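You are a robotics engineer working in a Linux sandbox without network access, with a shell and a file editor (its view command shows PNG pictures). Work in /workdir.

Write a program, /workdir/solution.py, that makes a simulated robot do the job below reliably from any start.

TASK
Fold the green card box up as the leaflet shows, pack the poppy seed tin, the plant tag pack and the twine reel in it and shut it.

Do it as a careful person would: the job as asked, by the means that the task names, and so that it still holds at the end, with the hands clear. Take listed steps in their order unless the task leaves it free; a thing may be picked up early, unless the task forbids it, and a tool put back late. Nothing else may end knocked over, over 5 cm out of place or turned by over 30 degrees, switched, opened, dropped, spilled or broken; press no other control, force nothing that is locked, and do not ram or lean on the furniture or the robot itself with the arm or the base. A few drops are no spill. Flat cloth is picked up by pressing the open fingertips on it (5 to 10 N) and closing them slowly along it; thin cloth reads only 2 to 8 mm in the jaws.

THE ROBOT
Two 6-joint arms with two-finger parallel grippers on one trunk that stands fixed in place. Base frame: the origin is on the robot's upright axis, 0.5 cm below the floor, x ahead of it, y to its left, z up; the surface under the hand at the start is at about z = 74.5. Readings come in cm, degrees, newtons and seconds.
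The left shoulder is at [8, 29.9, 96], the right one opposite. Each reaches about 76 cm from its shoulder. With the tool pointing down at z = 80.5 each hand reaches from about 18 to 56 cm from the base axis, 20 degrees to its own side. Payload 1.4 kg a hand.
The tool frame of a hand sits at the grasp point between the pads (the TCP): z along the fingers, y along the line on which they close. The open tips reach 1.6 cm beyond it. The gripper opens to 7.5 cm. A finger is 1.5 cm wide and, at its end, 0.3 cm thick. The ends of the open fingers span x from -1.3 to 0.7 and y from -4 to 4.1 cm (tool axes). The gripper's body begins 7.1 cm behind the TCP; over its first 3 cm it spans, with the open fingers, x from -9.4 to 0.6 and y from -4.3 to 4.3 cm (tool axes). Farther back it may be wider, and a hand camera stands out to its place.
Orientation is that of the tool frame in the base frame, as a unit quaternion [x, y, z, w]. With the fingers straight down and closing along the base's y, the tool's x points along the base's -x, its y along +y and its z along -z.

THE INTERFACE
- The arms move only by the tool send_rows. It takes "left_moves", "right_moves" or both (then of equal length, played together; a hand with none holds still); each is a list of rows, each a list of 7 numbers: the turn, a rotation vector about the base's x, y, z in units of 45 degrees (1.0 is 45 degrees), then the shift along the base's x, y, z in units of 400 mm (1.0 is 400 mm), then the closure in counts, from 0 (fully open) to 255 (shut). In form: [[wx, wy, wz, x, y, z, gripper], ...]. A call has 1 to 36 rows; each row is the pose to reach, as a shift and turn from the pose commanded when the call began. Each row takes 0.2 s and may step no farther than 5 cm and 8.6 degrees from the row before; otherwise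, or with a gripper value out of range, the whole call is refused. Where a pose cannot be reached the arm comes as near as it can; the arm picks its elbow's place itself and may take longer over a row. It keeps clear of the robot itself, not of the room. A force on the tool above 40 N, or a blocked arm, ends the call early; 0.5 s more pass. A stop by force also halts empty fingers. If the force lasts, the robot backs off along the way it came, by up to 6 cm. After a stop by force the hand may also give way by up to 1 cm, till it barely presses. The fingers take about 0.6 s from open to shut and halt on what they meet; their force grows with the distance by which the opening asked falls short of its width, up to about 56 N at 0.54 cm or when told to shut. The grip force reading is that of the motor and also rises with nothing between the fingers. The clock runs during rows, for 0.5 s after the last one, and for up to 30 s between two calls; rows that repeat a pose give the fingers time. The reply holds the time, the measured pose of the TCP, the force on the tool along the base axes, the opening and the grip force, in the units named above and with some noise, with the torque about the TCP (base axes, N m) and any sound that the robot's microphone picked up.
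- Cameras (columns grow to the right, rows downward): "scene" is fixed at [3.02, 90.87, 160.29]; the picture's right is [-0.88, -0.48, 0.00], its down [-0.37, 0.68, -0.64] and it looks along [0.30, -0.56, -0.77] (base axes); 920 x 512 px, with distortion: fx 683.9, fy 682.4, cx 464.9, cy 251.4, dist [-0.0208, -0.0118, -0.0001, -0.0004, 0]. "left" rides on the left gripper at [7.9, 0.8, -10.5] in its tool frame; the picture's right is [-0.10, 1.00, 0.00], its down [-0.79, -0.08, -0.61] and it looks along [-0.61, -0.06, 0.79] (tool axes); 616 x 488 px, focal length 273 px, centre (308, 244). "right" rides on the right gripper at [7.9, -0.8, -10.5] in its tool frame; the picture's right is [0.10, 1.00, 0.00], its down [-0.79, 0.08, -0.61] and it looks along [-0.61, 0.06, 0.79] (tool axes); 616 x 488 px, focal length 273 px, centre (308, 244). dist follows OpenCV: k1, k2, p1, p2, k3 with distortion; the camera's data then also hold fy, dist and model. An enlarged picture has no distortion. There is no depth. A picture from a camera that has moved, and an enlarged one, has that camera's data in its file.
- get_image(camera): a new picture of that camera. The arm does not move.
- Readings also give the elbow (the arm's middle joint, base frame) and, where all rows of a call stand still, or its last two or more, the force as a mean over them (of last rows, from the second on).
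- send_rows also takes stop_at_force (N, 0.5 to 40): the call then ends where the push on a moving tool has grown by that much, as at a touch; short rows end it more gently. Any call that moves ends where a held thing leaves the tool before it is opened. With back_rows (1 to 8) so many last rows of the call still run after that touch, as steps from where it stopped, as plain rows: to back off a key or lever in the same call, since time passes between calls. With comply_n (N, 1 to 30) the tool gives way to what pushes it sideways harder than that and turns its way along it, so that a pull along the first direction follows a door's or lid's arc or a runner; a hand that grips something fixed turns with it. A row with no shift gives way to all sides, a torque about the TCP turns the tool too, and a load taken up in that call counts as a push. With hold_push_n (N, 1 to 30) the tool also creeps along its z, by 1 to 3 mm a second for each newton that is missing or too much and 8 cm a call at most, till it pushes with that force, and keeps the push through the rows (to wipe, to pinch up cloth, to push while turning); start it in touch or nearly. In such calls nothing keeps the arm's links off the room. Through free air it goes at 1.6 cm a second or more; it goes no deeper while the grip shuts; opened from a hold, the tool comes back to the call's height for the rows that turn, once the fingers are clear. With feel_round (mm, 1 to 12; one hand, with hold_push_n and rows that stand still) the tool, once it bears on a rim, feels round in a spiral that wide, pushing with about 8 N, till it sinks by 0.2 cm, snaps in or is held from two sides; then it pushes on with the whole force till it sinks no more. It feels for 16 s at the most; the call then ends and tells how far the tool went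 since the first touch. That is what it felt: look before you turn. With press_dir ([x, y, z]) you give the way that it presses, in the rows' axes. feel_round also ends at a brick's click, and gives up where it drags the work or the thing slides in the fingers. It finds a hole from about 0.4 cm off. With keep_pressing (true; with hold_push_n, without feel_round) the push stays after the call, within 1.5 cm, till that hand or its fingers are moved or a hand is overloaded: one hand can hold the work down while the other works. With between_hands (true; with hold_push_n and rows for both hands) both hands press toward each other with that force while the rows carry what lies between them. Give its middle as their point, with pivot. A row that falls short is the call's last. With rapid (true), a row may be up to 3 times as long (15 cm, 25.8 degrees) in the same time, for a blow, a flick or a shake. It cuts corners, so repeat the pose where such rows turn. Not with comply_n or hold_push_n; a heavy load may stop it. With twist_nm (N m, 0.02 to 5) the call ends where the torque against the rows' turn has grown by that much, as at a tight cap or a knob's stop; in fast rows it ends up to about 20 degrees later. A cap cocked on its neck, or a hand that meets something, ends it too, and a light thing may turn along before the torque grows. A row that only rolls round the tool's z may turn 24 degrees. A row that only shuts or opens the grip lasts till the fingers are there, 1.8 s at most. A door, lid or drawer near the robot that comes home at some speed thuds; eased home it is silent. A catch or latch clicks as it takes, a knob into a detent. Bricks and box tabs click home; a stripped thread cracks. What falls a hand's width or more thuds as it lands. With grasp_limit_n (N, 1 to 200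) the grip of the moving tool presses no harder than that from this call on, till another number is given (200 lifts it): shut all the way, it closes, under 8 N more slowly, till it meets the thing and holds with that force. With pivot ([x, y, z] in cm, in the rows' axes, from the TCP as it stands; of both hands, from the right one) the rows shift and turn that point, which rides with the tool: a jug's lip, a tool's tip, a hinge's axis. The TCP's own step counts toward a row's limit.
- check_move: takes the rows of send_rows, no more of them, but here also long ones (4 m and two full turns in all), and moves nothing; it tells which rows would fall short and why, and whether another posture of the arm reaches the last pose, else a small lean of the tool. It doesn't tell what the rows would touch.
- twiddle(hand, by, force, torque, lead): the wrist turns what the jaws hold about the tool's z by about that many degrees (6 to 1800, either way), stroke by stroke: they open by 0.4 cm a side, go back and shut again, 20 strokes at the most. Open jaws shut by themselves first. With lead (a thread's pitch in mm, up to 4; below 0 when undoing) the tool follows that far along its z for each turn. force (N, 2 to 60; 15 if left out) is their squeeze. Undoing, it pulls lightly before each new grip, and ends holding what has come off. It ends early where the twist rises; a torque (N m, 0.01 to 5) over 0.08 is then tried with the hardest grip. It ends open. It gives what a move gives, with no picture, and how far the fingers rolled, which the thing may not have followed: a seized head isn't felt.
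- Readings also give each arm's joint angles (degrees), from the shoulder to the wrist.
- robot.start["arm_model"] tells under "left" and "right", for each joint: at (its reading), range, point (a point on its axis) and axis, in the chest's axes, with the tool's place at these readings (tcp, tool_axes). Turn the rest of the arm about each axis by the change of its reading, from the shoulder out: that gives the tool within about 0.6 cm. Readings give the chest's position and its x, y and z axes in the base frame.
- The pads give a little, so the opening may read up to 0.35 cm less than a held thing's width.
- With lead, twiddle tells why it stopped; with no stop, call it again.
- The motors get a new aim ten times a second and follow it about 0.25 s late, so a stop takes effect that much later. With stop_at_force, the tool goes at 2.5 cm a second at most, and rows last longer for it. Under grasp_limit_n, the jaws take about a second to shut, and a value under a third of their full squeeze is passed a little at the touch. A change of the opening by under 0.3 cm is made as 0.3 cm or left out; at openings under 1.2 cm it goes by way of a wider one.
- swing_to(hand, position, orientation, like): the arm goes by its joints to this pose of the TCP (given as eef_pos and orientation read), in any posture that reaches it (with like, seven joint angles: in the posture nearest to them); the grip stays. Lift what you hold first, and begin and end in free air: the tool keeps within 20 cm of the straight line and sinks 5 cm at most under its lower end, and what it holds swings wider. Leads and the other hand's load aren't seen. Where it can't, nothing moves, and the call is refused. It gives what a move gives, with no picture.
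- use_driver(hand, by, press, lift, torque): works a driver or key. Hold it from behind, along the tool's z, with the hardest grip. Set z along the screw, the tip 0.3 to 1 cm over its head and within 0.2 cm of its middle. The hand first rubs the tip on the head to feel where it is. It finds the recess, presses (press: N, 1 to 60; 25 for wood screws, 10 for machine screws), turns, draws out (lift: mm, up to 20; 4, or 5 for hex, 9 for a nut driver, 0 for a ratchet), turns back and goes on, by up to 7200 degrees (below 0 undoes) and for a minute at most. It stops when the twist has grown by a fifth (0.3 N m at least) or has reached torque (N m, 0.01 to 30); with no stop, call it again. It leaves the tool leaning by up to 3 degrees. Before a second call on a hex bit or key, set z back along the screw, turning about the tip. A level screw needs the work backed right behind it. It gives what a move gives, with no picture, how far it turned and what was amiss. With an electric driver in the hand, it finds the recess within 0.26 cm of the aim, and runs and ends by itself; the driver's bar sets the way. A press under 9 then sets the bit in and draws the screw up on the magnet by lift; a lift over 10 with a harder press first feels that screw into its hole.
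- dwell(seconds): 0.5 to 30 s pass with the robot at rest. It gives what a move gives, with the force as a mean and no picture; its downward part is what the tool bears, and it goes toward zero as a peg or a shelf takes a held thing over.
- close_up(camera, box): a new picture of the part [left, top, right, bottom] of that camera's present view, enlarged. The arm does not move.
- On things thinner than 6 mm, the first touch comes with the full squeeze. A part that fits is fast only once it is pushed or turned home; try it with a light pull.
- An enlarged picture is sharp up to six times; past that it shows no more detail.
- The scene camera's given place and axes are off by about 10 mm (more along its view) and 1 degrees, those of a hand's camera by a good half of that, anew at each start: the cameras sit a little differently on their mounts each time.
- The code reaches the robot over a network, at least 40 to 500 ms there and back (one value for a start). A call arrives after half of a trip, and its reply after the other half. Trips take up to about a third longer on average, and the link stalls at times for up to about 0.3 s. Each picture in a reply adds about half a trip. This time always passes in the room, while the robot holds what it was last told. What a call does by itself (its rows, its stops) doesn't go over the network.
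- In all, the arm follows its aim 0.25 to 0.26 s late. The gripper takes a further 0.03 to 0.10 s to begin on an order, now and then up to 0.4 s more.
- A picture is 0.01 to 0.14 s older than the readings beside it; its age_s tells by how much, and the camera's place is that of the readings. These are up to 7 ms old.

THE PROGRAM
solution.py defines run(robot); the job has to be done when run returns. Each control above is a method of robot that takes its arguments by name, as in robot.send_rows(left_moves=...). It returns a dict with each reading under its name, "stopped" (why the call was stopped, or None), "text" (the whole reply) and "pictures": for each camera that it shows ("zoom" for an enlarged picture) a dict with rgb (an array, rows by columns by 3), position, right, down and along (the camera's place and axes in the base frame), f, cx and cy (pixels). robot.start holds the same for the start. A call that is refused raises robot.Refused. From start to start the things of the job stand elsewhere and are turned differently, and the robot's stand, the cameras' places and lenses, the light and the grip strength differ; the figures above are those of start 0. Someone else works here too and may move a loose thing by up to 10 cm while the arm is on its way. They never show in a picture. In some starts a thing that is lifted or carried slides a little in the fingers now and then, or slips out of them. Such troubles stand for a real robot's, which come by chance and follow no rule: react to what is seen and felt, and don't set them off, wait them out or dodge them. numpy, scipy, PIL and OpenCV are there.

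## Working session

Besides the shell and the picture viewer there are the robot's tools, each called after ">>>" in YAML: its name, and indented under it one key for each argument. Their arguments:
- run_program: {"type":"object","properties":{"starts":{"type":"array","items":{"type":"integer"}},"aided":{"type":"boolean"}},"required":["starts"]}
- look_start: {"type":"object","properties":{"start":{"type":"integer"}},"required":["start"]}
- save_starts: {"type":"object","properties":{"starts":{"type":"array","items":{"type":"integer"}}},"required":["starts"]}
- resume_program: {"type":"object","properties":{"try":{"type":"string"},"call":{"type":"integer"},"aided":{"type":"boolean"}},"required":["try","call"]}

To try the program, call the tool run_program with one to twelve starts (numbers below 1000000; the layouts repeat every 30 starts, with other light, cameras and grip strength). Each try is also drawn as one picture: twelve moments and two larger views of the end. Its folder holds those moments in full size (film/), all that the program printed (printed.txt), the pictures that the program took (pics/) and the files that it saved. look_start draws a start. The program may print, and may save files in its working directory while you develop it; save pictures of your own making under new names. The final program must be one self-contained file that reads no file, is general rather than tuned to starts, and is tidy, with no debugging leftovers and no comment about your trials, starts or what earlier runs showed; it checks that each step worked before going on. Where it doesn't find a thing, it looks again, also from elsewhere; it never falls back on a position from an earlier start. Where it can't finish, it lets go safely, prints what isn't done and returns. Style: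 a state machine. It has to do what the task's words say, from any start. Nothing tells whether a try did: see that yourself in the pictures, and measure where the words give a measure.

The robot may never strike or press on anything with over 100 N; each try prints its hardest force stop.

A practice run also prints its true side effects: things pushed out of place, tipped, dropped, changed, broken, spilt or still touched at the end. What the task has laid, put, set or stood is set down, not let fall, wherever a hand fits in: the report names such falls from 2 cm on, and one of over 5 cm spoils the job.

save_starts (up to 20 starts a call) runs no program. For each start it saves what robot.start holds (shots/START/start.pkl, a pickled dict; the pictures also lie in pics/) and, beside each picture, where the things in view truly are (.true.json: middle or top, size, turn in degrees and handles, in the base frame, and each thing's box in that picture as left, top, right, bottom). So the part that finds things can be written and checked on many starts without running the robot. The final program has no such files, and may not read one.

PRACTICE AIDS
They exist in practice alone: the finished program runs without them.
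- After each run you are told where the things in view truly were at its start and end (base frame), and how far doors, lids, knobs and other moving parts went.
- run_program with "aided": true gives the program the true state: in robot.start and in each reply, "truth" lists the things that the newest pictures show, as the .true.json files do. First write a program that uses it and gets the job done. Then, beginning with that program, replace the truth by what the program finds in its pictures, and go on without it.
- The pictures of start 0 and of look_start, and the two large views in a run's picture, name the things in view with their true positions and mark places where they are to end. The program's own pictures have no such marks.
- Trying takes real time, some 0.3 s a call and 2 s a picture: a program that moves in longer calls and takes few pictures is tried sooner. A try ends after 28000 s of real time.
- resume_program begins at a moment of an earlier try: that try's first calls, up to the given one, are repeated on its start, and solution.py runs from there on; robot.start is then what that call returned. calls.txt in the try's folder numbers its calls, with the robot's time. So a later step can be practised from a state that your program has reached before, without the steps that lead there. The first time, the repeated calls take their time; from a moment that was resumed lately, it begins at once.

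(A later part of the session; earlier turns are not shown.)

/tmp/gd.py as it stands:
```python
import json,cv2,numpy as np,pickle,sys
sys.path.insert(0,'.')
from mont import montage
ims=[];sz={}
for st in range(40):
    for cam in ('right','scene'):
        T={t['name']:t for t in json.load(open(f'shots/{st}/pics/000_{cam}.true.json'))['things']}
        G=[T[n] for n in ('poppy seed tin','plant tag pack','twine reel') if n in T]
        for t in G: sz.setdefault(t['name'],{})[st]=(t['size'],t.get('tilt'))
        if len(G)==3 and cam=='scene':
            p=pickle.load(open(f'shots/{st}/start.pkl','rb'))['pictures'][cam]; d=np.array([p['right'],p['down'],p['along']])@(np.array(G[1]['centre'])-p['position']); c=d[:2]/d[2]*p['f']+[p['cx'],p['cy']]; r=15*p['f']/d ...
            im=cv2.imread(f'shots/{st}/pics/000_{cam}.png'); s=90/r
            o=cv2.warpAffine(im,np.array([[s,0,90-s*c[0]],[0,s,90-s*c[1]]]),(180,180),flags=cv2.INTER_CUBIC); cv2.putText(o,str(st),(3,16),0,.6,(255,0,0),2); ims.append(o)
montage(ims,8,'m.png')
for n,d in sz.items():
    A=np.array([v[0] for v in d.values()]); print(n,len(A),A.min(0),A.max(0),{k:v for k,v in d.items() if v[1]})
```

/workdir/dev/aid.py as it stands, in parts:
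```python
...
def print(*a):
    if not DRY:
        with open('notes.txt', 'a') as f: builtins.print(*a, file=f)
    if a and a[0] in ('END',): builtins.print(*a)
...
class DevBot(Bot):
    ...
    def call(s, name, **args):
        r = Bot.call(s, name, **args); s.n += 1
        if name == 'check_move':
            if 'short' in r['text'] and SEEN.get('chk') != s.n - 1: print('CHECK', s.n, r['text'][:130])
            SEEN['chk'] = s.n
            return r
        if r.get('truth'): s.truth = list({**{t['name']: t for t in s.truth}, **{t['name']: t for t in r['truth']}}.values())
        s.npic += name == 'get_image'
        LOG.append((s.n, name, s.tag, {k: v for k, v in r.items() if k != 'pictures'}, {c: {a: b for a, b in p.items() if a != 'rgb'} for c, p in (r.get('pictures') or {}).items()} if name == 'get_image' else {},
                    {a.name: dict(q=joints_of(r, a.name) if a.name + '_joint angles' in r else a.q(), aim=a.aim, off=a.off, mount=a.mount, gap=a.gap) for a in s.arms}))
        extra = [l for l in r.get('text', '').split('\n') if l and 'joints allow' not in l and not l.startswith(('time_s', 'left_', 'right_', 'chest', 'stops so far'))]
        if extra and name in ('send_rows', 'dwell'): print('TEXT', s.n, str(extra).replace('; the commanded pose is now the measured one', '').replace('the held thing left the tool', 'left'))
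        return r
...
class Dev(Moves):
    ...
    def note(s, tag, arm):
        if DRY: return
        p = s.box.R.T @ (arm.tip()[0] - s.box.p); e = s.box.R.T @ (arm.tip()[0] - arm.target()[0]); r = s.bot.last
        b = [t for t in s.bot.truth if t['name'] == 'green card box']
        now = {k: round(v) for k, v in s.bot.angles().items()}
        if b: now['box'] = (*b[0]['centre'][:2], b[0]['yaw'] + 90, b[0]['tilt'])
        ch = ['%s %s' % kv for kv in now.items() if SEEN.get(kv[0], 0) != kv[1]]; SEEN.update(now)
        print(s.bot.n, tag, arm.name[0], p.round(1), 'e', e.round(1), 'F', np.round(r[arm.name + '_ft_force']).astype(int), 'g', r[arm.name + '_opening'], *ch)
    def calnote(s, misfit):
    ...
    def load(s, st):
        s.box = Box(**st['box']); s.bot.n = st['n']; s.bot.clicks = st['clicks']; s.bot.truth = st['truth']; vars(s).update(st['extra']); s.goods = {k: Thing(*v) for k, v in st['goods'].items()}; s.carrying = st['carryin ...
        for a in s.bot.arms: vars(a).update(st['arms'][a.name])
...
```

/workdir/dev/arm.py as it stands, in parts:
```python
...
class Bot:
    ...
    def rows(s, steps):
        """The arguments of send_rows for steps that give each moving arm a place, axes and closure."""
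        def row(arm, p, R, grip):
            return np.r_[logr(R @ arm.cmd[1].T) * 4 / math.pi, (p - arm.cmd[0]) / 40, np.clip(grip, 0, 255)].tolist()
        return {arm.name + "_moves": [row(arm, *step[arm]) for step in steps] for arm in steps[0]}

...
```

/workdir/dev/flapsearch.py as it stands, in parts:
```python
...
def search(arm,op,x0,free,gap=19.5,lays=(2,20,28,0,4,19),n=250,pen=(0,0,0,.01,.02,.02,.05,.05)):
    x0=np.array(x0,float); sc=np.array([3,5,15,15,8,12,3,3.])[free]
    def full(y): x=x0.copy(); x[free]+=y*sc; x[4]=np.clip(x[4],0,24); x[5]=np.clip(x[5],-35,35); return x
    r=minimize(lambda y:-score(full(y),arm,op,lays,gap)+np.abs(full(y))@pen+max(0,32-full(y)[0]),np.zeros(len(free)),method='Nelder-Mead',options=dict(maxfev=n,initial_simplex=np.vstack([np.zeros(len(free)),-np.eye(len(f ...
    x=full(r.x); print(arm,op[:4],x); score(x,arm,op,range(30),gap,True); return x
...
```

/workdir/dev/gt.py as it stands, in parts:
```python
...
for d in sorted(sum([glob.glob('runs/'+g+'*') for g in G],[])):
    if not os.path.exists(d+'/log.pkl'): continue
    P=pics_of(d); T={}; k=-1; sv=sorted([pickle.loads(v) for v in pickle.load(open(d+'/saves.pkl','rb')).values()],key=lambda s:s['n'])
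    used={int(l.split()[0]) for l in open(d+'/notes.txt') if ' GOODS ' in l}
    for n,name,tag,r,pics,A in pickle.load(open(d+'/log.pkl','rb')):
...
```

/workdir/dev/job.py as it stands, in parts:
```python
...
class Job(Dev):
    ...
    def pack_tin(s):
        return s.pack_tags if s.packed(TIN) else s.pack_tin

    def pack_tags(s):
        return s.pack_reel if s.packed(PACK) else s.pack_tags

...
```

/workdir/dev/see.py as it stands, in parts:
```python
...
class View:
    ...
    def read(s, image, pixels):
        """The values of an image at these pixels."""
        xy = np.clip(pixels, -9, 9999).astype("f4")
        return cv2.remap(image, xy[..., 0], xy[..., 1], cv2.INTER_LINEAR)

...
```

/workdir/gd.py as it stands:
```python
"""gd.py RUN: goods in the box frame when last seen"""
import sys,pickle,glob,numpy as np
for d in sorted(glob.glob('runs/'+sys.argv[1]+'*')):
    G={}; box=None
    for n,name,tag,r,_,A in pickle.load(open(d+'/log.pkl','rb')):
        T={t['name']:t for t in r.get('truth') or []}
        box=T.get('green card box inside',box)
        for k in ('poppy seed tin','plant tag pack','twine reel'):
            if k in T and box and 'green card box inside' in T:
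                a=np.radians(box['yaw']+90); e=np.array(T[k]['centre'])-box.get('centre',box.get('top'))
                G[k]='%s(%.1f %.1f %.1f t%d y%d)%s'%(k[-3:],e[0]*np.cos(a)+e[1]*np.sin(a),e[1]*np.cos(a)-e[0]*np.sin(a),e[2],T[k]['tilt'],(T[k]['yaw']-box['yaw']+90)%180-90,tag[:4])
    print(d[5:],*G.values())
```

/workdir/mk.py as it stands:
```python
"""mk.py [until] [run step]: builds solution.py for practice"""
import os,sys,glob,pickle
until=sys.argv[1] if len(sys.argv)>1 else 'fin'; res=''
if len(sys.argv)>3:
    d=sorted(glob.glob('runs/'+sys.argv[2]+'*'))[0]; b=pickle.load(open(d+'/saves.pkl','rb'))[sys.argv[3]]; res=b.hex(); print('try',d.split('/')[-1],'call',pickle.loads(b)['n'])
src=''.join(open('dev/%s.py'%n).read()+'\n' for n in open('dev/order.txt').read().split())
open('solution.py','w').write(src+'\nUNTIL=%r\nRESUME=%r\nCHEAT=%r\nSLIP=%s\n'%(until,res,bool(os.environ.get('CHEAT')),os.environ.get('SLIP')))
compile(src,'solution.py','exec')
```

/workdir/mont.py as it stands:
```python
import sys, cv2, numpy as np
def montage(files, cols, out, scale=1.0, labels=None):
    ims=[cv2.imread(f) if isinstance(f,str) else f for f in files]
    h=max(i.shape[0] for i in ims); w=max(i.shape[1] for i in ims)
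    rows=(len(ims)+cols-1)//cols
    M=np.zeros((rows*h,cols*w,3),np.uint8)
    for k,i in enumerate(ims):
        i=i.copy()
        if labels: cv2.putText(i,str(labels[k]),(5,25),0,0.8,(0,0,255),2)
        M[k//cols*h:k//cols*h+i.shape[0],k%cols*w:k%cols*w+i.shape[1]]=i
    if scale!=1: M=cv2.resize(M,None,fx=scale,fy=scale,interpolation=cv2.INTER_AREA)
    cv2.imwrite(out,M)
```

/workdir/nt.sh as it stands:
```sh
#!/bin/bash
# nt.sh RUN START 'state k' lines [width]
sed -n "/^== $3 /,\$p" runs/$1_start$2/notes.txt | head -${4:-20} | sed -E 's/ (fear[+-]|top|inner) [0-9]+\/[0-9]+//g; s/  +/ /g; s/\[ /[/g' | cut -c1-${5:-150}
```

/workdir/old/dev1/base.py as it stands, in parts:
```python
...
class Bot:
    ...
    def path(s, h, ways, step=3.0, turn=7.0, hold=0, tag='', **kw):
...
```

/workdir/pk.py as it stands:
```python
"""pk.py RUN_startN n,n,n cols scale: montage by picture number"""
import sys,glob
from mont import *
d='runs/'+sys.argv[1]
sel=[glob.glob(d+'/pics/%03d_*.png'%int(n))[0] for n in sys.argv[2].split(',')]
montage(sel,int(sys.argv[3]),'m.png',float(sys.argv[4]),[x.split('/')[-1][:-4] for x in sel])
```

>>> run_program:
  starts: [112,113,115]
  aided: true

```text
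start 112: the program ran to its end; ended at 1158 s after 753 calls; force stops 0; side effects: none; picture: runs/102_start112/film.png
truly, at the start (base frame, cm): green card box middle [42.4, 11.8, 74.7], turned -115.0 degrees; poppy seed tin middle [26.2, -16.3, 76.0], turned -92.0 degrees; green card box inside top [42.5, 11.7, 74.9], turned -115.0 degrees; plant tag pack middle [35.3, -16.5, 75.9], turned -88.0 degrees; twine reel middle [44.4, -16.8, 76.0], turned -92.0 degrees; green card box right front ear middle [28.9, 4.9, 74.7], turned to -0.0 degrees (shut 90.0, open 0.0); green card box front wall middle [34.2, 15.7, 74.7], turned to -0.0 degrees (shut 90.0, open 0.0); green card box right side middle [37.2, 0.9, 74.7], turned to 0.0 degrees (shut 90.0, open 0.0); green card box wall top middle [31.8, 16.8, 74.7], turned to -0.0 degrees (shut 90.0, open 0.0); goods tray middle [35.3, -16.5, 75.2], turned -92.0 degrees; green card box inner wall middle [29.4, 17.9, 74.7], turned to 0.0 degrees (shut 90.0, open 0.0); green card box right back ear middle [45.4, -2.9, 74.7], turned to 0.0 degrees (shut 90.0, open 0.0); green card box back wall middle [50.5, 8.0, 74.7], turned to -0.0 degrees (shut 90.0, open 0.0); green card box left front ear middle [39.2, 26.6, 74.7], turned to -0.0 degrees (shut 90.0, open 0.0); green card box left side middle [47.5, 22.7, 74.7], turned to 0.0 degrees (shut 90.0, open 0.0); green card box right lid wing middle [53.8, -5.7, 74.7], turned to 0.0 degrees (shut 90.0, open 0.0)
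truly, at the end (base frame, cm): green card box middle [38.9, 12.4, 74.7], turned -88.0 degrees; green card box left side middle [38.6, 22.0, 77.1], turned to 91.4 degrees (shut 90.0, open 0.0); green card box left lid wing middle [39.1, 21.5, 77.3], turned to 93.0 degrees (shut 90.0, open 0.0); green card box wall top middle [32.5, 12.2, 79.5], turned to 86.2 degrees (shut 90.0, open 0.0); goods tray middle [35.2, -16.4, 75.2], turned -92.0 degrees; green card box inner wall middle [32.9, 12.2, 77.2], turned to 92.9 degrees (shut 90.0, open 0.0); green card box lid middle [39.6, 12.4, 79.1], turned to 95.5 degrees (shut 90.0, open 0.0); green card box front wall middle [32.2, 12.2, 77.1], turned to 89.4 degrees (shut 90.0, open 0.0); green card box lid flap middle [33.3, 12.2, 76.9], turned to 84.1 degrees (shut 90.0, open 0.0); green card box back wall middle [45.6, 12.6, 77.1], turned to 87.5 degrees (shut 90.0, open 0.0); moisture meter middle [15.8, -68.8, 91.6], turned 88.0 degrees; green card box right lid wing middle [39.6, 3.3, 77.3], turned to 91.4 degrees (shut 90.0, open 0.0); green card box right side middle [39.1, 2.7, 77.1], turned to 89.8 degrees (shut 90.0, open 0.0); seed box leaflet middle [68.2, 45.0, 87.9], turned -93.0 degrees
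truly, parts that move: green card box right front ear turns from 90 (shut) to 0 (open) degrees: -0 at the start, -12 to 113.5 on the way, 89.6 at the end; green card box front wall turns from 90 (shut) to 0 (open) degrees: -0 at the start, -0 to 90.6 on the way, 89.4 at the end; green card box right side turns from 90 (shut) to 0 (open) degrees: 0 at the start, 0 to 140.2 on the way, 89.8 at the end; green card box wall top turns from 90 (shut) to 0 (open) degrees: -0 at the start, -0 to 98.2 on the way, 86.2 at the end; green card box inner wall turns from 90 (shut) to 0 (open) degrees: 0 at the start, 0 to 110.3 on the way, 92.9 at the end; green card box right back ear turns from 90 (shut) to 0 (open) degrees: 0 at the start, -12 to 157.9 on the way, 89.5 at the end; green card box back wall turns from 90 (shut) to 0 (open) degrees: -0 at the start, -0.7 to 90.6 on the way, 87.5 at the end; green card box left front ear turns from 90 (shut) to 0 (open) degrees: -0 at the start, -7 to 121.8 on the way, 89.6 at the end
END {'place_blank': 4} finish

start 113: the program ran to its end; ended at 995 s after 767 calls; force stops 0; side effects: none; picture: runs/102_start113/film.png
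truly, at the start (base frame, cm): green card box middle [44.2, 19.5, 74.1], turned -88.0 degrees; poppy seed tin middle [36.4, -10.4, 75.3], turned -84.0 degrees; green card box inside top [44.4, 19.5, 74.3], turned -88.0 degrees; plant tag pack middle [44.8, -9.5, 75.2], turned -80.0 degrees; twine reel middle [53.2, -8.6, 75.4], turned -84.0 degrees; moisture meter middle [32.7, -63.9, 90.9], turned 96.0 degrees; green card box wall top middle [32.5, 19.2, 74.1], turned to -0.0 degrees (shut 90.0, open 0.0); green card box inner wall middle [29.9, 19.1, 74.1], turned to 0.0 degrees (shut 90.0, open 0.0); green card box front wall middle [35.2, 19.2, 74.1], turned to -0.0 degrees (shut 90.0, open 0.0); green card box left front ear middle [34.6, 31.2, 74.1], turned to -0.0 degrees (shut 90.0, open 0.0); green card box left side middle [43.9, 31.5, 74.1], turned to 0.0 degrees (shut 90.0, open 0.0); green card box right front ear middle [35.3, 7.2, 74.1], turned to -0.0 degrees (shut 90.0, open 0.0); green card box right side middle [44.6, 7.5, 74.1], turned to 0.0 degrees (shut 90.0, open 0.0); green card box back wall middle [53.2, 19.8, 74.1], turned to -0.0 degrees (shut 90.0, open 0.0); seedling tray middle [60.0, -65.2, 93.6], turned 96.0 degrees; green card box left back ear middle [52.8, 31.8, 74.1], turned to 0.0 degrees (shut 90.0, open 0.0)
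truly, at the end (base frame, cm): green card box left side middle [39.5, 21.7, 76.5], turned to 90.6 degrees (shut 90.0, open 0.0); green card box left lid wing middle [40.0, 21.2, 76.7], turned to 93.2 degrees (shut 90.0, open 0.0); moisture meter middle [32.7, -63.9, 90.9], turned 96.0 degrees; green card box wall top middle [32.9, 12.3, 78.8], turned to 87.8 degrees (shut 90.0, open 0.0); green card box lid middle [39.9, 12.1, 78.5], turned to 95.5 degrees (shut 90.0, open 0.0); green card box front wall middle [32.5, 12.3, 76.5], turned to 89.4 degrees (shut 90.0, open 0.0); green card box lid flap middle [33.7, 12.2, 76.2], turned to 84.1 degrees (shut 90.0, open 0.0); green card box back wall middle [46.0, 11.9, 76.5], turned to 87.5 degrees (shut 90.0, open 0.0); goods tray middle [44.8, -9.5, 74.6], turned -84.0 degrees; green card box right side middle [39.0, 2.5, 76.5], turned to 89.8 degrees (shut 90.0, open 0.0); copper watering jug middle [12.3, -72.5, 96.2], turned -64.0 degrees; seedling tray middle [60.0, -65.2, 93.6], turned 96.0 degrees
truly, parts that move: green card box wall top turns from 90 (shut) to 0 (open) degrees: -0 at the start, -0 to 98.2 on the way, 87.8 at the end; green card box inner wall turns from 90 (shut) to 0 (open) degrees: 0 at the start, 0 to 108 on the way, 91.3 at the end; green card box front wall turns from 90 (shut) to 0 (open) degrees: -0 at the start, -0 to 90.6 on the way, 89.4 at the end; green card box left front ear turns from 90 (shut) to 0 (open) degrees: -0 at the start, -10.6 to 133.9 on the way, 89.6 at the end; green card box left side turns from 90 (shut) to 0 (open) degrees: 0 at the start, 0 to 139.5 on the way, 90.6 at the end; green card box right front ear turns from 90 (shut) to 0 (open) degrees: -0 at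 the start, -10.2 to 114.9 on the way, 89.6 at the end; green card box right side turns from 90 (shut) to 0 (open) degrees: 0 at the start, 0 to 139.4 on the way, 89.8 at the end; green card box back wall turns from 90 (shut) to 0 (open) degrees: -0 at the start, -0.6 to 90.6 on the way, 87.5 at the end
END {'place_blank': 4} finish

start 115: the program ran to its end; ended at 1008 s after 797 calls; force stops 0; side effects: none; picture: runs/102_start115/film.png
truly, at the start (base frame, cm): green card box middle [32.9, 21.2, 75.0], turned -85.0 degrees; poppy seed tin middle [25.6, -5.5, 76.1], turned -85.0 degrees; green card box inside top [33.1, 21.3, 75.1], turned -85.0 degrees; plant tag pack middle [33.6, -4.8, 76.1], turned -81.0 degrees; twine reel middle [41.6, -4.1, 76.3], turned -85.0 degrees; goods tray middle [33.6, -4.8, 75.5], turned -85.0 degrees; green card box right front ear middle [24.7, 8.5, 75.0], turned to -0.0 degrees (shut 90.0, open 0.0); green card box front wall middle [23.9, 20.5, 75.0], turned to -0.0 degrees (shut 90.0, open 0.0); green card box wall top middle [21.2, 20.2, 75.0], turned to -0.0 degrees (shut 90.0, open 0.0); green card box right side middle [33.9, 9.3, 75.0], turned to 0.0 degrees (shut 90.0, open 0.0); green card box inner wall middle [18.6, 20.0, 75.0], turned to 0.0 degrees (shut 90.0, open 0.0); green card box back wall middle [41.9, 22.0, 75.0], turned to -0.0 degrees (shut 90.0, open 0.0); green card box left front ear middle [22.7, 32.4, 75.0], turned to -0.0 degrees (shut 90.0, open 0.0); green card box left side middle [31.9, 33.2, 75.0], turned to 0.0 degrees (shut 90.0, open 0.0); green card box right back ear middle [42.9, 10.1, 75.0], turned to 0.0 degrees (shut 90.0, open 0.0); green card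 box left back ear middle [40.8, 34.0, 75.0], turned to 0.0 degrees (shut 90.0, open 0.0)
truly, at the end (base frame, cm): moisture meter middle [20.2, -58.9, 91.8], turned 95.0 degrees; green card box left side middle [38.4, 27.0, 77.4], turned to 90.6 degrees (shut 90.0, open 0.0); green card box left lid wing middle [38.9, 26.4, 77.6], turned to 93.5 degrees (shut 90.0, open 0.0); green card box wall top middle [31.7, 17.6, 79.7], turned to 89.3 degrees (shut 90.0, open 0.0); green card box front wall middle [31.4, 17.6, 77.4], turned to 89.4 degrees (shut 90.0, open 0.0); green card box lid middle [38.8, 17.3, 79.4], turned to 95.5 degrees (shut 90.0, open 0.0); green card box lid flap middle [32.6, 17.5, 77.1], turned to 84.1 degrees (shut 90.0, open 0.0); green card box back wall middle [44.8, 17.1, 77.4], turned to 87.5 degrees (shut 90.0, open 0.0); green card box right side middle [37.7, 7.7, 77.4], turned to 89.8 degrees (shut 90.0, open 0.0); seedling tray middle [47.5, -60.8, 94.5], turned 95.0 degrees; goods tray middle [34.9, -4.6, 75.5], turned -85.0 degrees; seed box leaflet middle [60.1, 60.3, 88.1], turned -70.0 degrees; copper watering jug middle [-0.4, -67.0, 97.1], turned -65.0 degrees
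truly, parts that move: green card box right front ear turns from 90 (shut) to 0 (open) degrees: -0 at the start, -13.1 to 115.3 on the way, 89.6 at the end; green card box front wall turns from 90 (shut) to 0 (open) degrees: -0 at the start, -0 to 90.6 on the way, 89.4 at the end; green card box wall top turns from 90 (shut) to 0 (open) degrees: -0 at the start, -0 to 98.2 on the way, 89.3 at the end; green card box right side turns from 90 (shut) to 0 (open) degrees: 0 at the start, 0 to 140.7 on the way, 89.8 at the end; green card box inner wall turns from 90 (shut) to 0 (open) degrees: 0 at the start, 0 to 107.5 on the way, 89.8 at the end; green card box back wall turns from 90 (shut) to 0 (open) degrees: -0 at the start, -0.7 to 90.6 on the way, 87.5 at the end; green card box left front ear turns from 90 (shut) to 0 (open) degrees: -0 at the start, -18.3 to 128.8 on the way, 89.6 at the end; green card box left side turns from 90 (shut) to 0 (open) degrees: 0 at the start, 0 to 142.7 on the way, 90.6 at the end
END {'place_blank': 4} finish
```

```bash
cd /workdir; cat > fo.py <<'E'
"""fo.py RUNS: the highest force readings of a moving hand, by state"""
import sys,glob,pickle,collections,numpy as np,os
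M=collections.defaultdict(list)
for d in sorted(sum([glob.glob('runs/'+g+'*') for g in sys.argv[1:]],[])):
    if not os.path.exists(d+'/log.pkl'): continue
    sv=sorted([(pickle.loads(v)['n'],k) for k,v in pickle.load(open(d+'/saves.pkl','rb')).items()])
    m=collections.defaultdict(float)
    for n,name,tag,r,pics,A in pickle.load(open(d+'/log.pkl','rb')):
        if name!='send_rows': continue
        st=[k for s,k in sv if s<n][-1].rstrip('0123456789_')
        for h in('left','right'):
            m[st,h]=max(m[st,h],np.linalg.norm(r[h+'_ft_force']))
    for k,v in m.items(): M[k].append((round(v,1),d[5:].replace('start','')))
for k,v in M.items():
    v.sort()
    if v[-1][0]>27: print(k,len(v),'median',v[len(v)//2][0],' '.join('%s:%s'%(b,a) for a,b in v[-4:]))
E
python3 fo.py '09[3-7]' 102; python3 - <<'E'
import pickle,numpy as np
for s in (112,113):
    d='runs/102_start%d'%s
    sv={k:pickle.loads(v)['n'] for k,v in pickle.load(open(d+'/saves.pkl','rb')).items()}
    ks=[k for k in sv if k.startswith('front_wall')]; a,b=sv[ks[0]],sv[ks[1]]
    print(s,ks)
    t0=None
    for n,name,tag,r,pics,A in pickle.load(open(d+'/log.pkl','rb')):
        if a<n<b and name=='send_rows':
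            print(n,'%.1f'%(r['time_s']-(t0 or r['time_s'])),str(tag)[:20],'L',np.round(r['left_ft_force']),round(np.linalg.norm(r['left_ft_force'])),'R',np.round(r['right_ft_force']),round(np.linalg.norm(r['right_ft_force']))); t0=r['time_s']
E
```

```text
('right_side', 'left') 36 median 31.5 095_37:33.2 095_35:33.3 097_34:33.9 093_19:35.0
('right_side', 'right') 36 median 29.6 096_43:30.4 093_58:30.5 096_31:30.5 093_12:31.2
('left_side', 'right') 35 median 29.3 097_54:30.3 096_33:30.5 095_58:30.8 102_115:31.1
('right_front_ear', 'left') 35 median 31.8 095_37:33.3 097_49:33.3 096_43:33.7 096_38:34.5
('front_wall', 'left') 34 median 26.7 097_34:28.7 095_37:28.8 096_43:28.8 096_38:29.1
('front_wall', 'right') 34 median 24.3 095_35:27.8 093_27:28.0 095_58:28.6 093_12:29.6
('pack_tin', 'right') 34 median 6.4 093_12:9.8 093_27:20.4 093_18:21.8 093_58:27.4
('recover', 'right') 14 median 4.3 097_51:5.5 097_47:15.9 093_18:27.6 093_35:28.6
('left_front_ear', 'right') 1 median 28.1 093_35:28.1
112 ['front_wall', 'front_wall2']
314 0.0 front_wall L [ 1.  3. 26.] 26 R [-1. -1.  1.] 2
316 3.8 front_wall L [ 0.  3. 27.] 27 R [0. 0. 1.] 1
318 1.7 front_wall L [ 0.  2. 27.] 27 R [-6. -2.  2.] 7
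320 2.0 front_wall L [ 0.  2. 27.] 27 R [-5.  0.  1.] 5
322 1.5 front_wall L [ 0.  2. 26.] 26 R [-5. -1.  2.] 6
324 3.5 front_wall L [ 3.  4. 24.] 25 R [-5. -1.  2.] 5
326 1.8 front_wall L [ 4.  3. 23.] 24 R [-8. -2.  3.] 9
328 1.8 front_wall L [ 3.  3. 24.] 24 R [-5. -2.  5.] 8
330 1.8 front_wall L [ 4.  3. 24.] 25 R [-2. -1.  8.] 9
332 1.9 front_wall L [ 3.  1. 22.] 22 R [-2. -1.  7.] 8
334 4.4 front_wall L [-0.  1.  3.] 3 R [-0. -1.  5.] 5
336 1.7 front_wall L [ 4.  1. 23.] 24 R [-2. -2. 10.] 11
338 1.8 front_wall L [ 4.  1. 24.] 24 R [-1.  0.  9.] 9
340 3.4 front_wall L [ 4.  2. 22.] 23 R [-0. -3. 16.] 16
342 2.0 front_wall L [ 4.  2. 24.] 24 R [-1. -2. 16.] 17
344 2.3 front_wall L [ 5.  1. 23.] 24 R [-2. -4. 27.] 28
346 2.1 front_wall L [ 3.  2. 23.] 24 R [-0. -1.  5.] 5
348 2.9 front_wall L [ 3.  2. 23.] 23 R [-1. -1. -0.] 1
350 2.0 front_wall L [ 3.  0. 23.] 23 R [-2. -1.  0.] 2
352 2.5 front_wall L [ 3.  2. 24.] 25 R [-2. -4. 26.] 27
354 2.0 front_wall L [ 3.  0. 23.] 23 R [-2. -3.  5.] 7
356 2.3 front_wall L [-1.  1. -1.] 2 R [-1. -3.  5.] 6
358 4.4 front_wall L [ 3.  0. 20.] 20 R [-1. -3.  1.] 3
360 1.9 front_wall L [ 3. -0. 19.] 19 R [-1. -1.  0.] 2
362 3.9 front_wall L [ 3.  0. 19.] 19 R [-0. -1.  2.] 3
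364 1.7 front_wall L [ 2. -0. 19.] 19 R [ 2.  1. 11.] 11
366 1.8 front_wall L [ 2.  1. 18.] 19 R [ 4. -1. 19.] 19
369 6.2 front_wall L [ 2.  1. 20.] 20 R [ 0. -1. -2.] 2
371 2.1 front_wall L [ 2.  1. 20.] 20 R [ 0.  2. -1.] 2
373 3.1 front_wall L [ 2.  1. 18.] 19 R [ 0.  1. -2.] 2
376 3.0 front_wall L [ 0.  0. -2.] 2 R [-1.  1. -2.] 2
378 3.5 front_wall L [ 3. -0.  2.] 4 R [-1.  1. -2.] 2
113 ['front_wall', 'front_wall2']
314 0.0 front_wall L [ 3.  3. 24.] 25 R [-3. -1. -0.] 3
316 4.1 front_wall L [ 3.  3. 25.] 25 R [-0. -1.  2.] 2
318 1.2 front_wall L [ 2.  3. 24.] 25 R [-5. -2.  2.] 6
320 1.5 front_wall L [ 2.  2. 24.] 24 R [-5. -1.  2.] 5
322 1.1 front_wall L [ 3.  3. 25.] 25 R [-5. -1.  2.] 5
324 2.4 front_wall L [ 3.  6. 24.] 24 R [-5. -2.  2.] 6
326 1.9 front_wall L [ 4.  4. 22.] 23 R [-8. -3.  3.] 9
328 1.3 front_wall L [ 3.  3. 23.] 23 R [-6. -3.  4.] 8
330 1.8 front_wall L [ 4.  4. 21.] 22 R [-1. -1.  8.] 8
332 1.5 front_wall L [ 5.  1. 20.] 21 R [-2.  0.  6.] 7
334 3.3 front_wall L [ 4.  1. 22.] 22 R [-2. -2. 11.] 11
336 1.7 front_wall L [-0.  1.  2.] 2 R [ 1. -0.  4.] 4
338 1.0 front_wall L [ 3.  3. 21.] 21 R [2. 1. 9.] 10
340 2.9 front_wall L [ 3.  4. 21.] 21 R [-0. -1. 11.] 11
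342 1.5 front_wall L [ 2.  2. 21.] 21 R [-1. -1. 11.] 12
344 1.9 front_wall L [ 2.  3. 21.] 21 R [-1. -2. 25.] 25
346 1.5 front_wall L [ 2.  3. 21.] 21 R [-1. -0.  4.] 4
348 2.7 front_wall L [ 3.  2. 21.] 22 R [-1.  0.  1.] 1
350 1.5 front_wall L [ 2.  3. 20.] 21 R [-1.  0. -0.] 1
352 2.0 front_wall L [ 2.  3. 20.] 20 R [-1. -1. 24.] 24
354 1.5 front_wall L [ 2.  2. 21.] 21 R [-3. -3.  1.] 4
356 2.5 front_wall L [ 2.  3. 20.] 21 R [-2. -1. -0.] 2
358 1.9 front_wall L [ 1. -1. -2.] 2 R [-1. -0. -0.] 1
360 4.0 front_wall L [-2.  0. 16.] 17 R [0. 1. 0.] 1
362 1.6 front_wall L [-2.  1. 15.] 16 R [-1. -0. -2.] 2
364 3.5 front_wall L [-3.  1. 16.] 16 R [ 1. -2.  2.] 3
366 1.3 front_wall L [-2.  0. 17.] 17 R [ 2.  0. 11.] 11
368 1.3 front_wall L [-3.  1. 16.] 16 R [ 3. -2. 21.] 21
371 5.4 front_wall L [-2.  1. 16.] 16 R [ 0. -1. -2.] 2
373 1.5 front_wall L [-2.  1. 18.] 18 R [ 0.  2. -1.] 3
375 2.7 front_wall L [-1.  0. 17.] 17 R [-2.  0. -2.] 3
378 2.2 front_wall L [ 1.  0. -2.] 2 R [-1. -1. -2.] 2
380 3.1 front_wall L [ 2. -1.  3.] 3 R [-1. -1. -2.] 3
```

```bash
cd /workdir; ./nt.sh 102 115 'pack_tin 1' 12 220; python3 gd.py 102 | cut -c1-200
```

```text
== pack_tin 1 576 t 741.6
580 pinch l [-0.1 -9.8 2.2] e [-0.1 -0. -0.3] F [-1 1 3] g 0.21 back 34 lid -1 tuck 77 box (31.6, 18.8, -35.0, 0)
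590 LOOK 23 0.79 [35.2 17.3] 0 err [-0.2 -0. ] 0.0 
595 GOODS [1.2 1.2 3.2] reel [6.7 -20. ] e[-0. 0.4] tin [-9.2 -22.1] e[0.1 -0.2] pack [-1.6 -21.3] e[-0.3 -0.2]
GRIP left 10 1.8 yaw 105 1.5 yaw -165 [2.8 4.4 0.6]
600 GOODS [0. 1.1 2.1] tin [-8.5 -23. ] e[0.8 -1.1]
604 land l [-8.6 -22.8 1.1] e [-0. -0.1 0.5] F [-2 4 4] g 5.58 back 35 box (35.2, 16.4, -2.0, 0)
606 grip l [-8.7 -22.8 1.1] e [-0.1 -0.2 0.5] F [-1 0 4] g 4.36
612 put l [2.6 4.5 0.4] e [-0.2 0. 0.1] F [0 -2 6] g 4.36
622 LOOK 24 0.81 [35.2 17.1] 0 err [-0.2 -0.1] -0.0 
== pack_tin 2 622 t 807.8
625 GOODS [0.2 1.1 2.8] tin [2.5 4.3] e[-0.2 -0.1]
102_start112 tin(2.7 4.0 1.0 t0 y-59)fini ack(-2.4 -0.6 0.9 t0 y-2)fini eel(2.6 -4.8 1.1 t0 y-76)fini
102_start113 tin(2.4 4.0 0.9 t0 y11)fini ack(-2.4 -1.6 0.8 t0 y-1)shut eel(2.7 -4.6 1.0 t0 y-73)pres
102_start115 tin(2.2 4.4 0.9 t0 y-86)pres ack(-2.6 -1.2 0.9 t0 y0)fini eel(2.5 -4.4 1.0 t0 y52)fini
```

```bash
cd /workdir; cat > ld.py <<'E'
"""ld.py RUNS: the picks"""
import sys,glob,re,pickle,os,numpy as np
for d in sorted(sum([glob.glob('runs/'+g+'*') for g in sys.argv[1:]],[])):
    if not os.path.exists(d+'/notes.txt'): continue
    L=open(d+'/notes.txt').read().split('\n')
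    T=[(n,t) for n,name,tag,r,pics,A in pickle.load(open(d+'/log.pkl','rb')) for t in r.get('truth') or [] if t['name']=='goods tray' and name=='get_image']
    for i,l in enumerate(L):
        if l.startswith('=='): st=l.split()[1]
        if l.startswith('GRIP'): g=l.split()
        if ' GOODS ' in l: last=l
        m=re.match(r'(\d+) land . \[(.*?)\] e \[(.*?)\] F \[(.*?)\]',l)
        if m:
            n=int(m[1]); a=[t for k,t in T if k<n][-1]; b=([t for k,t in T if k>n] or [a])[0]; mv=np.subtract(b['centre'],a['centre'])[:2]
            e=re.search({'pack_tin':'tin','pack_tags':'pack','pack_reel':'reel'}[st]+r' \[.*?\] e\[(.*?)\]',last)
            ez=float(m[3].split()[2])
            if os.environ.get('ALL') or np.abs(mv).max()>.25 or ez>.3: print(d[5:].replace('start',''),st[5:],g[1][0],'lean',g[2],'yaw',g[5],'tray',a['centre'][:2],'hover e',e and e[1],'| land e',m[3],'F',m[4],'| moved',mv.round(1))
E
python3 ld.py '09[5-7]' 102; ALL=1 python3 ld.py '09[5-7]' 102 | wc -l; sed -n 78,100p dev/aid.py | cut -c1-260
```

```text
095_35 tin l lean 5 yaw 108 tray [49.9, -1.5] hover e  0.6 -0.2 | land e  0.  -0.1  0.4 F -1  1  4 | moved [0.7 0.1]
095_35 tags r lean 25 yaw -85 tray [50.6, -1.4] hover e -0.6  0.2 | land e 0.2 0.  0.4 F -7 -4  1 | moved [0. 0.]
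095_35 reel l lean 20 yaw 130 tray [50.6, -1.4] hover e  0.8 -0.4 | land e  0.5 -0.3  0.6 F -6  4  0 | moved [ 0.1 -0.1]
095_37 tin l lean 10 yaw 106 tray [49.0, -2.5] hover e -0.  -0.5 | land e  0.2 -0.3  0.5 F -4  5  1 | moved [0.1 0. ]
095_37 reel r lean 30 yaw -122 tray [49.1, -2.5] hover e -0.7 -0.1 | land e  0.6 -0.1  0.5 F -7 -4  0 | moved [0. 0.]
096_30 tin l lean 10 yaw 103 tray [33.9, -5.9] hover e  0.2 -1.  | land e  0.3 -0.2  0.3 F -1  5  2 | moved [0.5 0. ]
096_30 tags l lean 0 yaw 100 tray [34.4, -5.9] hover e  0.3 -0.1 | land e -0.1 -0.2  0.2 F -1  1  1 | moved [0.4 0.1]
096_30 reel l lean 10 yaw 107 tray [34.8, -5.8] hover e  0.2 -0.6 | land e 0.2 0.1 0.4 F -6  6  1 | moved [ 0.8 -0.1]
096_30 reel l lean 0 yaw 116 tray [35.6, -5.9] hover e  0.1 -0.3 | land e  0.  -0.   0.3 F -1  1  2 | moved [0.3 0.2]
096_31 reel r lean 25 yaw -125 tray [49.4, -8.5] hover e 0.9 1.  | land e  0.1 -0.1  0.4 F -6 -3  2 | moved [0. 0.]
096_38 tin l lean 5 yaw 108 tray [49.3, -1.7] hover e  0.1 -0.4 | land e  0.5 -0.6  0.7 F 0 0 2 | moved [0. 0.]
096_38 reel r lean 30 yaw -121 tray [49.3, -1.7] hover e -0.5 -0.3 | land e  0.2 -0.1  0.4 F -7 -4  0 | moved [0. 0.]
096_40 tin r lean 20 yaw -104 tray [36.4, -16.7] hover e -0.3  0.1 | land e 0.2 0.  0.  F -2 -2  2 | moved [ 0.3 -0.1]
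096_43 tin l lean 5 yaw 116 tray [44.1, -3.3] hover e  0.3 -0.3 | land e -0.1 -0.1  0.3 F -1 -1  3 | moved [0.4 0.2]
096_43 tags l lean 10 yaw 100 tray [44.5, -3.1] hover e  0.2 -0.  | land e -0.3 -0.1  0.6 F -5  4  1 | moved [ 0.3 -0.1]
097_32 tin r lean 20 yaw -90 tray [31.8, -13.7] hover e -0.3 -0.5 | land e  0.6 -1.  -0.1 F -1 -1  4 | moved [0.  0.5]
097_34 tin l lean 5 yaw 116 tray [41.8, -1.1] hover e -0.1 -0.5 | land e  0.1 -0.2  0.5 F  0 -1  3 | moved [0.4 0.1]
097_34 tags l lean 5 yaw 95 tray [42.2, -1.0] hover e -0.3 -0.1 | land e -0.4 -0.3  2.  F 0 0 9 | moved [0.1 0. ]
097_34 tags l lean 0 yaw 95 tray [42.3, -1.0] hover e -0.3 -0.1 | land e -0.  -0.4  0.5 F  0 -1  4 | moved [0.5 0.1]
097_34 reel r lean 20 yaw -117 tray [42.8, -0.9] hover e -0.5 -0.1 | land e 0.2 0.1 0.5 F -5 -4  1 | moved [0. 0.]
097_44 reel r lean 10 yaw -117 tray [42.7, -16.0] hover e -0.6 -0.1 | land e  0.4 -0.1  0.4 F -4 -2  2 | moved [0. 0.]
097_46 tin l lean 5 yaw 111 tray [41.6, -6.2] hover e  0.2 -0.4 | land e -0.3  0.   0.2 F -2  1  1 | moved [0.4 0.1]
097_47 tin l lean 10 yaw 113 tray [41.6, -5.2] hover e  0.5 -0.9 | land e -0.1 -0.1  0.6 F -4  5  4 | moved [0.6 0. ]
097_47 tags l lean 5 yaw 100 tray [42.2, -5.2] hover e  0.3 -0.  | land e -0.2 -0.3  0.4 F -2  2  2 | moved [0.5 0.1]
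097_49 tin l lean 5 yaw 101 tray [31.1, -2.5] hover e  0.1 -0.5 | land e 0.2 0.3 0.5 F -1  2  4 | moved [0.4 0. ]
097_49 tags l lean 0 yaw 100 tray [31.5, -2.5] hover e -0.  -0.2 | land e  0.2 -0.1  0.5 F  0 -1  4 | moved [0.7 0.1]
097_49 reel l lean 5 yaw 106 tray [32.2, -2.4] hover e  0.1 -0.3 | land e  0.1 -0.1  0.4 F  0 -1  2 | moved [0.4 0.2]
102_113 reel r lean 15 yaw -110 tray [44.8, -9.5] hover e 0.3 0.5 | land e  0.5 -0.2  0.5 F -6 -3  0 | moved [0. 0.]
102_115 tin l lean 10 yaw 105 tray [33.6, -4.8] hover e  0.8 -1.1 | land e -0.  -0.1  0.5 F -2  4  4 | moved [0.7 0.1]
102_115 tags l lean 0 yaw 100 tray [34.3, -4.7] hover e  0.7 -0.3 | land e -0.  -0.2  0.3 F -1  0  4 | moved [0.5 0.1]
102_115 reel l lean 5 yaw 108 tray [34.8, -4.6] hover e  0.9 -0.4 | land e -0.5 -0.   0.4 F -3  2  2 | moved [0.1 0. ]
86
    def goodnote(s, found):
        T = {t['name']: t for t in s.bot.truth}
        if not DRY: print(s.bot.n, 'GOODS', np.round(SCORES, 1), *['%s %s%s' % (n[-4:], (s.box.R.T @ (g.p - s.box.p))[:2].round(1), ' e%s' % (g.p - T[n]['centre'] - s.shift[1])[:2].round(1) if n in T else '') for n, g in found.items()])
    def gripnote(s, arm, lean, take, put):
        print('GRIP', arm.name, lean, *['%.1f yaw %.0f' % (w[0], azimuth(w[1]['R'][:, 0])) for w in (take, put)], (s.box.R.T @ (put[1]['p'] - s.box.p)).round(1))
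    def traynote(s):
        if s.bot.truth: print('TRAY', round(s.tray_y, 1), round(s.true_tray(), 1))
    def true_thing(s, name):
        t = [t for t in s.bot.truth if t['name'] == name]
        t = t[0] if t else dict(centre=[{'t': 57, 'po': 41, 'pl': 49}[name[:1 + (name[0] == 'p')]], s.tray_y, 0], size=[3.5 if 'tag' in name else 5] * 2, yaw=-90, foot_top_z=[s.box.p[2] + .25, 0])
        return np.r_[t['centre'][:2], t['foot_top_z'][0]] + s.shift[1], min(t['size'][:2]), t['yaw'] + 90 if 'tag' in name else None
    def true_tray(s):
        P = np.array([s.true_thing(n)[0][:2] for n in SLOTS]); return np.polyval(np.polyfit(*P.T, 1), P[:, 0].mean() + np.array([-13, 13])).max()
    def save(s, name, k):
        st = dict(name=name, n=s.bot.n, clicks=s.bot.clicks, box=s.box and vars(s.box), holder=s.holder and s.holder.name, extra={k: v for k, v in vars(s).items() if k not in ('bot', 'box', 'holder', 'left', 'right', 'goods', 'carrying')}, goods={k: tuple(v) f
                  arms={a.name: {k: v for k, v in vars(a).items() if k != 'bot'} for a in s.bot.arms}, truth=s.bot.truth, last={k: v for k, v in s.bot.last.items() if k != 'pictures'})
        SAVES[name + (str(k) if k > 1 else '')] = pickle.dumps(st); s.bot.tag = name; print('==', name, k, s.bot.n, 't', s.bot.last.get('time_s'))
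    def load(s, st):
        s.box = Box(**st['box']); s.bot.n = st['n']; s.bot.clicks = st['clicks']; s.bot.truth = st['truth']; vars(s).update(st['extra']); s.goods = {k: Thing(*v) for k, v in st['goods'].items()}; s.carrying = st['carrying'] and (getattr(s, st['carrying'][0]), 
        for a in s.bot.arms: vars(a).update(st['arms'][a.name])
def run(robot):
    np.set_printoptions(suppress=True, linewidth=200)
    if RESUME:
```

```bash
cd /workdir; ./nt.sh 096 30 'pack_reel 1' 16 200; python3 - <<'E'
import json,glob,numpy as np
R=[]
for f in glob.glob('shots/*/pics/000_scene.true.json'):
    T={t['name']:t for t in json.load(open(f))['things']}
    if all(k in T for k in('goods tray','twine reel','poppy seed tin')):
        d=np.linalg.norm(np.subtract(T['twine reel']['centre'],T['poppy seed tin']['centre'])[:2]); s=T['goods tray']['size']
        R.append((round(d,1),round(s[1]/d/2,3),round(s[1]/2-d/2,2),s[0],s[2],T['poppy seed tin']['size'][0],T['twine reel']['size'][0]))
R=np.array(sorted(set(R))); print(R.min(0),R.max(0),R.mean(0).round(2),sep='\n')
E
ls runs/101_start109/pics | grep png | tail -24 | tr '\n' ' '
```

```text
== pack_reel 1 702 t 951.9
707 GOODS [0. 3.] reel [7.4 -19.5] e[0.2 0.2] pack [-2.2 -2.5] e[-0. -0.3]
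GRIP left 10 1.8 yaw 107 1.7 yaw 149 [2.7 -4.3 0.6]
712 GOODS [0. 1.4] reel [7.4 -20.3] e[0.2 -0.6]
716 land l [7.5 -19.9 0.9] e [0.2 0.1 0.4] F [-6 6 1] g 5.25 back 33
718 grip l [7.9 -20.4 0.9] e [0.6 -0.4 0.4] F [-1 1 2] g 0.0
FAIL pack_reel 718 Trouble('the fingers have not got hold of the twine reel')
== recover 2 718 t 976.5
735 LOOK 29 0.76 [35. 15.] -1 err [-0.1 -0.1] -0.4 
== pack_reel 2 735 t 995.5
740 GOODS [0. 2.9] reel [0.1 -18. ] e[0.2 0.3] pack [-2.1 -1.7] e[0. 0.4]
GRIP left 0 1.8 yaw 116 1.5 yaw 149 [2.6 -4.2 0.6]
745 GOODS [0. 1.2] reel [0. -18.6] e[0.1 -0.3]
749 land l [-0.1 -18.4 0.8] e [0. -0. 0.3] F [-1 1 2] g 5.31
751 grip l [-0.2 -18.4 0.8] e [-0. -0.1 0.3] F [1 1 3] g 4.12
757 put l [2.7 -4.3 0.8] e [0.1 0.2 0.5] F [0 2 5] g 4.12
[16.    0.76  4.22 11.2   1.1   4.5   4.1 ]
[18.2    0.769  4.9   12.9    1.3    5.2    4.8  ]
[16.93  0.76  4.48 12.06  1.18  4.79  4.4 ]
610_left.png 634_left.png 635_right.png 638_left.png 643_right.png 649_left.png 670_left.png 671_right.png 672_left.png 677_right.png 683_left.png 705_left.png 706_right.png 711_right.png 717_left.png 738_left.png 739_right.png 742_left.png 756_left.png 757_right.png 782_left.png 783_right.png 820_left.png 821_right.png 
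```

```bash
cd /workdir; python3 pk.py 101_start109 610,649,677,683,711,717 3 0.6
```

```text
(no output)
```

View /workdir/m.png

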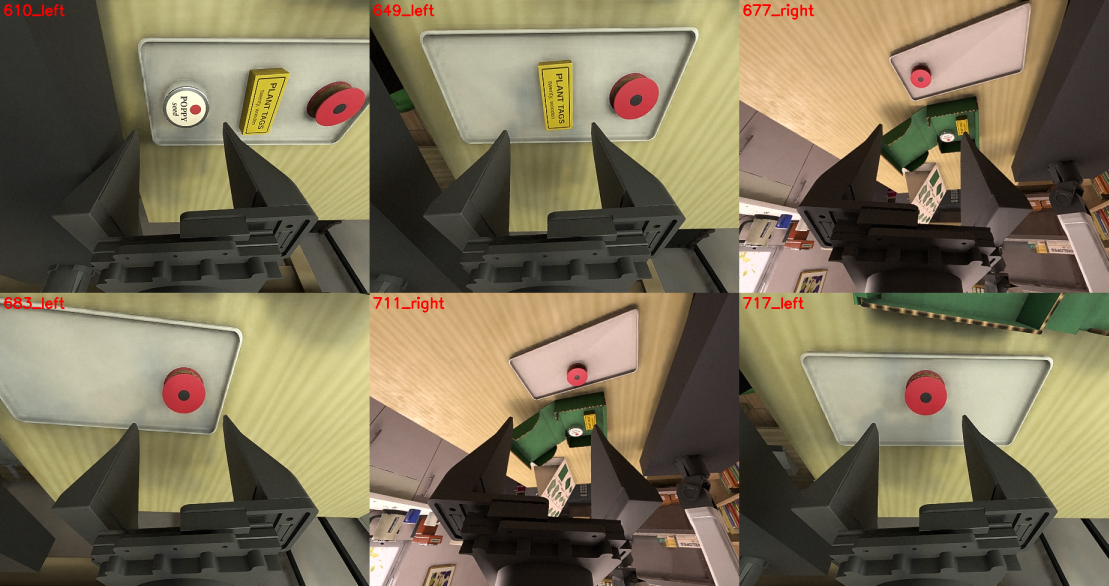

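```bash
cd /workdir; grep -h -A0 -B1 "^== front_wall [2-9]" runs/09[3-7]*/notes.txt runs/102*/notes.txt | grep LOOK | cut -c1-150 | sed 's/.*err[^]]*\] [-0-9.]*//' | tr '\n' ';' | cut -c1-1800; echo; sed -n '/def note/,/def put_down/p' dev/aid.py | cut -c1-220 | head -24; grep -n SLIP mk.py | cut -c1-200; grep -n "tray" dev/dryall.py | cut -c1-200
```

```text
 front 89/89 top 63/89 inner 87/90; front 89/90 top 63/77 inner 92/102; front 89/89 top 62/87 inner 91/92; front 89/89 top 63/89 inner 98/90; front 80/89 top 98/87 inner 39/92; front 89/89 top 58/93 inner 91/86; front 24/23 top 4/1 inner -4/0; front 90/89 top 61/94 inner 95/86; fear+ 84/90 front 88/89 top 53/94 inner 96/86; fear+ 84/90 front 89/89 top 63/91 inner 92/88; front 80/89 top 107/93 inner 53/86; front 80/90 top 88/81 inner 73/98; fear+ 84/90 front 88/89 top 68/95 inner 90/84; fear+ 84/90 front 88/89 top 72/95 inner 80/84; fear+ 84/90 fear- 84/90 front 79/89 top 121/91 inner 39/88; front 89/89 top 75/89 inner 67/90; front 80/89 top 101/95 inner 60/84; front 90/89 top 56/95 inner 112/84; fear+ 84/90 front 88/89 top -31/94 inner 154/85; front 89/89 top 60/92 inner 129/88; front 88/89 top 57/91 inner 95/88; fear+ 85/90 front 89/89 top 87/89 inner 82/90; front 81/89 top 110/89 inner 50/90; front 81/89 top 115/90 inner 47/89; front 89/89 top 59/91 inner 91/88; front 89/89 top 63/89 inner 92/90; front 89/89 top 64/89 inner 98/90; fear+ 84/90 front 89/89 top 59/93 inner 130/86; fear+ 84/90 front 90/89 top -16/92 inner 2/87; fear+ 85/90 front 89/89 top 70/91 inner 83/88; fear+ 84/90 front 90/89 top 59/91 inner 130/88; fear+ 84/90 fear- 85/90 front 89/89 top 61/91 inner 121/89; front 80/89 top 107/95 inner 53/84; fear+ 84/90 fear- 84/90 front 88/89 top -25/87 inner 156/92; front 89/89 top 70/92 inner 67/87; front 89/89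 top 57/88 inner 132/92; fear+ 84/90 front 90/89 top 71/86 inner 118/93; front 89/89 top 64/88 inner 125/91; front 88/89 top 70/89 inner 86/90;

    def note(s, tag, arm):
        if DRY: return
        p = s.box.R.T @ (arm.tip()[0] - s.box.p); e = s.box.R.T @ (arm.tip()[0] - arm.target()[0]); r = s.bot.last
        b = [t for t in s.bot.truth if t['name'] == 'green card box']
        now = {k: round(v) for k, v in s.bot.angles().items()}
        if b: now['box'] = (*b[0]['centre'][:2], b[0]['yaw'] + 90, b[0]['tilt'])
        ch = ['%s %s' % kv for kv in now.items() if SEEN.get(kv[0], 0) != kv[1]]; SEEN.update(now)
        print(s.bot.n, tag, arm.name[0], p.round(1), 'e', e.round(1), 'F', np.round(r[arm.name + '_ft_force']).astype(int), 'g', r[arm.name + '_opening'], *ch)
    def calnote(s, misfit):
        t = truth_box(s.bot.truth)
        if t: s.shift = s.box.R @ t.R.T, s.box.p - t.p
        print('CAL', round(misfit, 2), s.shift[1].round(2), round(azimuth(s.shift[0][:, 0]), 1), [np.r_[a.off, a.mount].round(1) for a in s.bot.arms])
    def see(s, views, pose, shapes):
        if DRY:
            s.box = s.box.but({k: 14 for sh in shapes for k in sh if 'side' in k and not s.box.angles[k]}); return True
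        prior = s.box
        box, share = locate_box(views, s.box, pose, (0.3, 0.15) if s.calibrated else (3, 0.7), shapes)
        t = truth_box(s.bot.truth); msg = ''; loose = {k for sh in shapes for k in sh}
        if t:
            t = Box(s.shift[0] @ t.R, t.p + s.shift[1], t.angles)
            msg = 'err %s %.1f %s' % ((box.p - t.p)[:2].round(1), azimuth((box.R @ t.R.T)[:, 0]), ' '.join('%s %.0f/%.0f' % (k, box.angles[k], t.angles[k]) for k in NAMES if k in loose or abs(box.angles[k] - t.angles[k])
        LOOKS.append(dict(tag=s.bot.tag, npic=s.bot.npic, cams=[(v.R, v.p, v.f) for v in views], prior=vars(prior), true=t and vars(t), pose=pose, loose=shapes, cal=s.calibrated))
        print(s.bot.n, 'LOOK', len(LOOKS) - 1, '%.2f' % share, box.p[:2].round(1), round(azimuth(box.R[:, 0])), msg or ' '.join('%s %.0f' % (k, box.angles[k]) for k in NAMES if k in loose or abs(box.angles[k] - prior.ang
        if CHEAT and s.calibrated:
7:open('solution.py','w').write(src+'\nUNTIL=%r\nRESUME=%r\nCHEAT=%r\nSLIP=%s\n'%(until,res,bool(os.environ.get('CHEAT')),os.environ.get('SLIP')))
15:        put('box/leaf',leaf_dist(L,C).min()); put('box/tray',tray_dist(L,C).min())
21:        put(h+'/leaf',(leaf_dist(L,P)-r).min()); put(h+'/tray',(tray_dist(L,P)-r).min()); put(h+'/plate',(np.maximum(c[:,0]-14,np.maximum(c[:,2]-91,80-c[:,2]))-r).min())
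23:            for nm,d in (('leaf',leaf_dist(L,P)-r),('tray',tray_dist(L,P)-r)):
28:    fit_box=lambda views,box,*a,**k:(box,views,np.array([99]),np.array([99])); calibrate=lambda s,box:(box,0); Dev.true_tray=lambda s:L['tray_y']
40:        s.bot.truth=[dict(t,foot_top_z=[ZT+.3,ZT+2.2]) for n,t in L['T'].items() if 'card' not in n]; return s.find_tray
```

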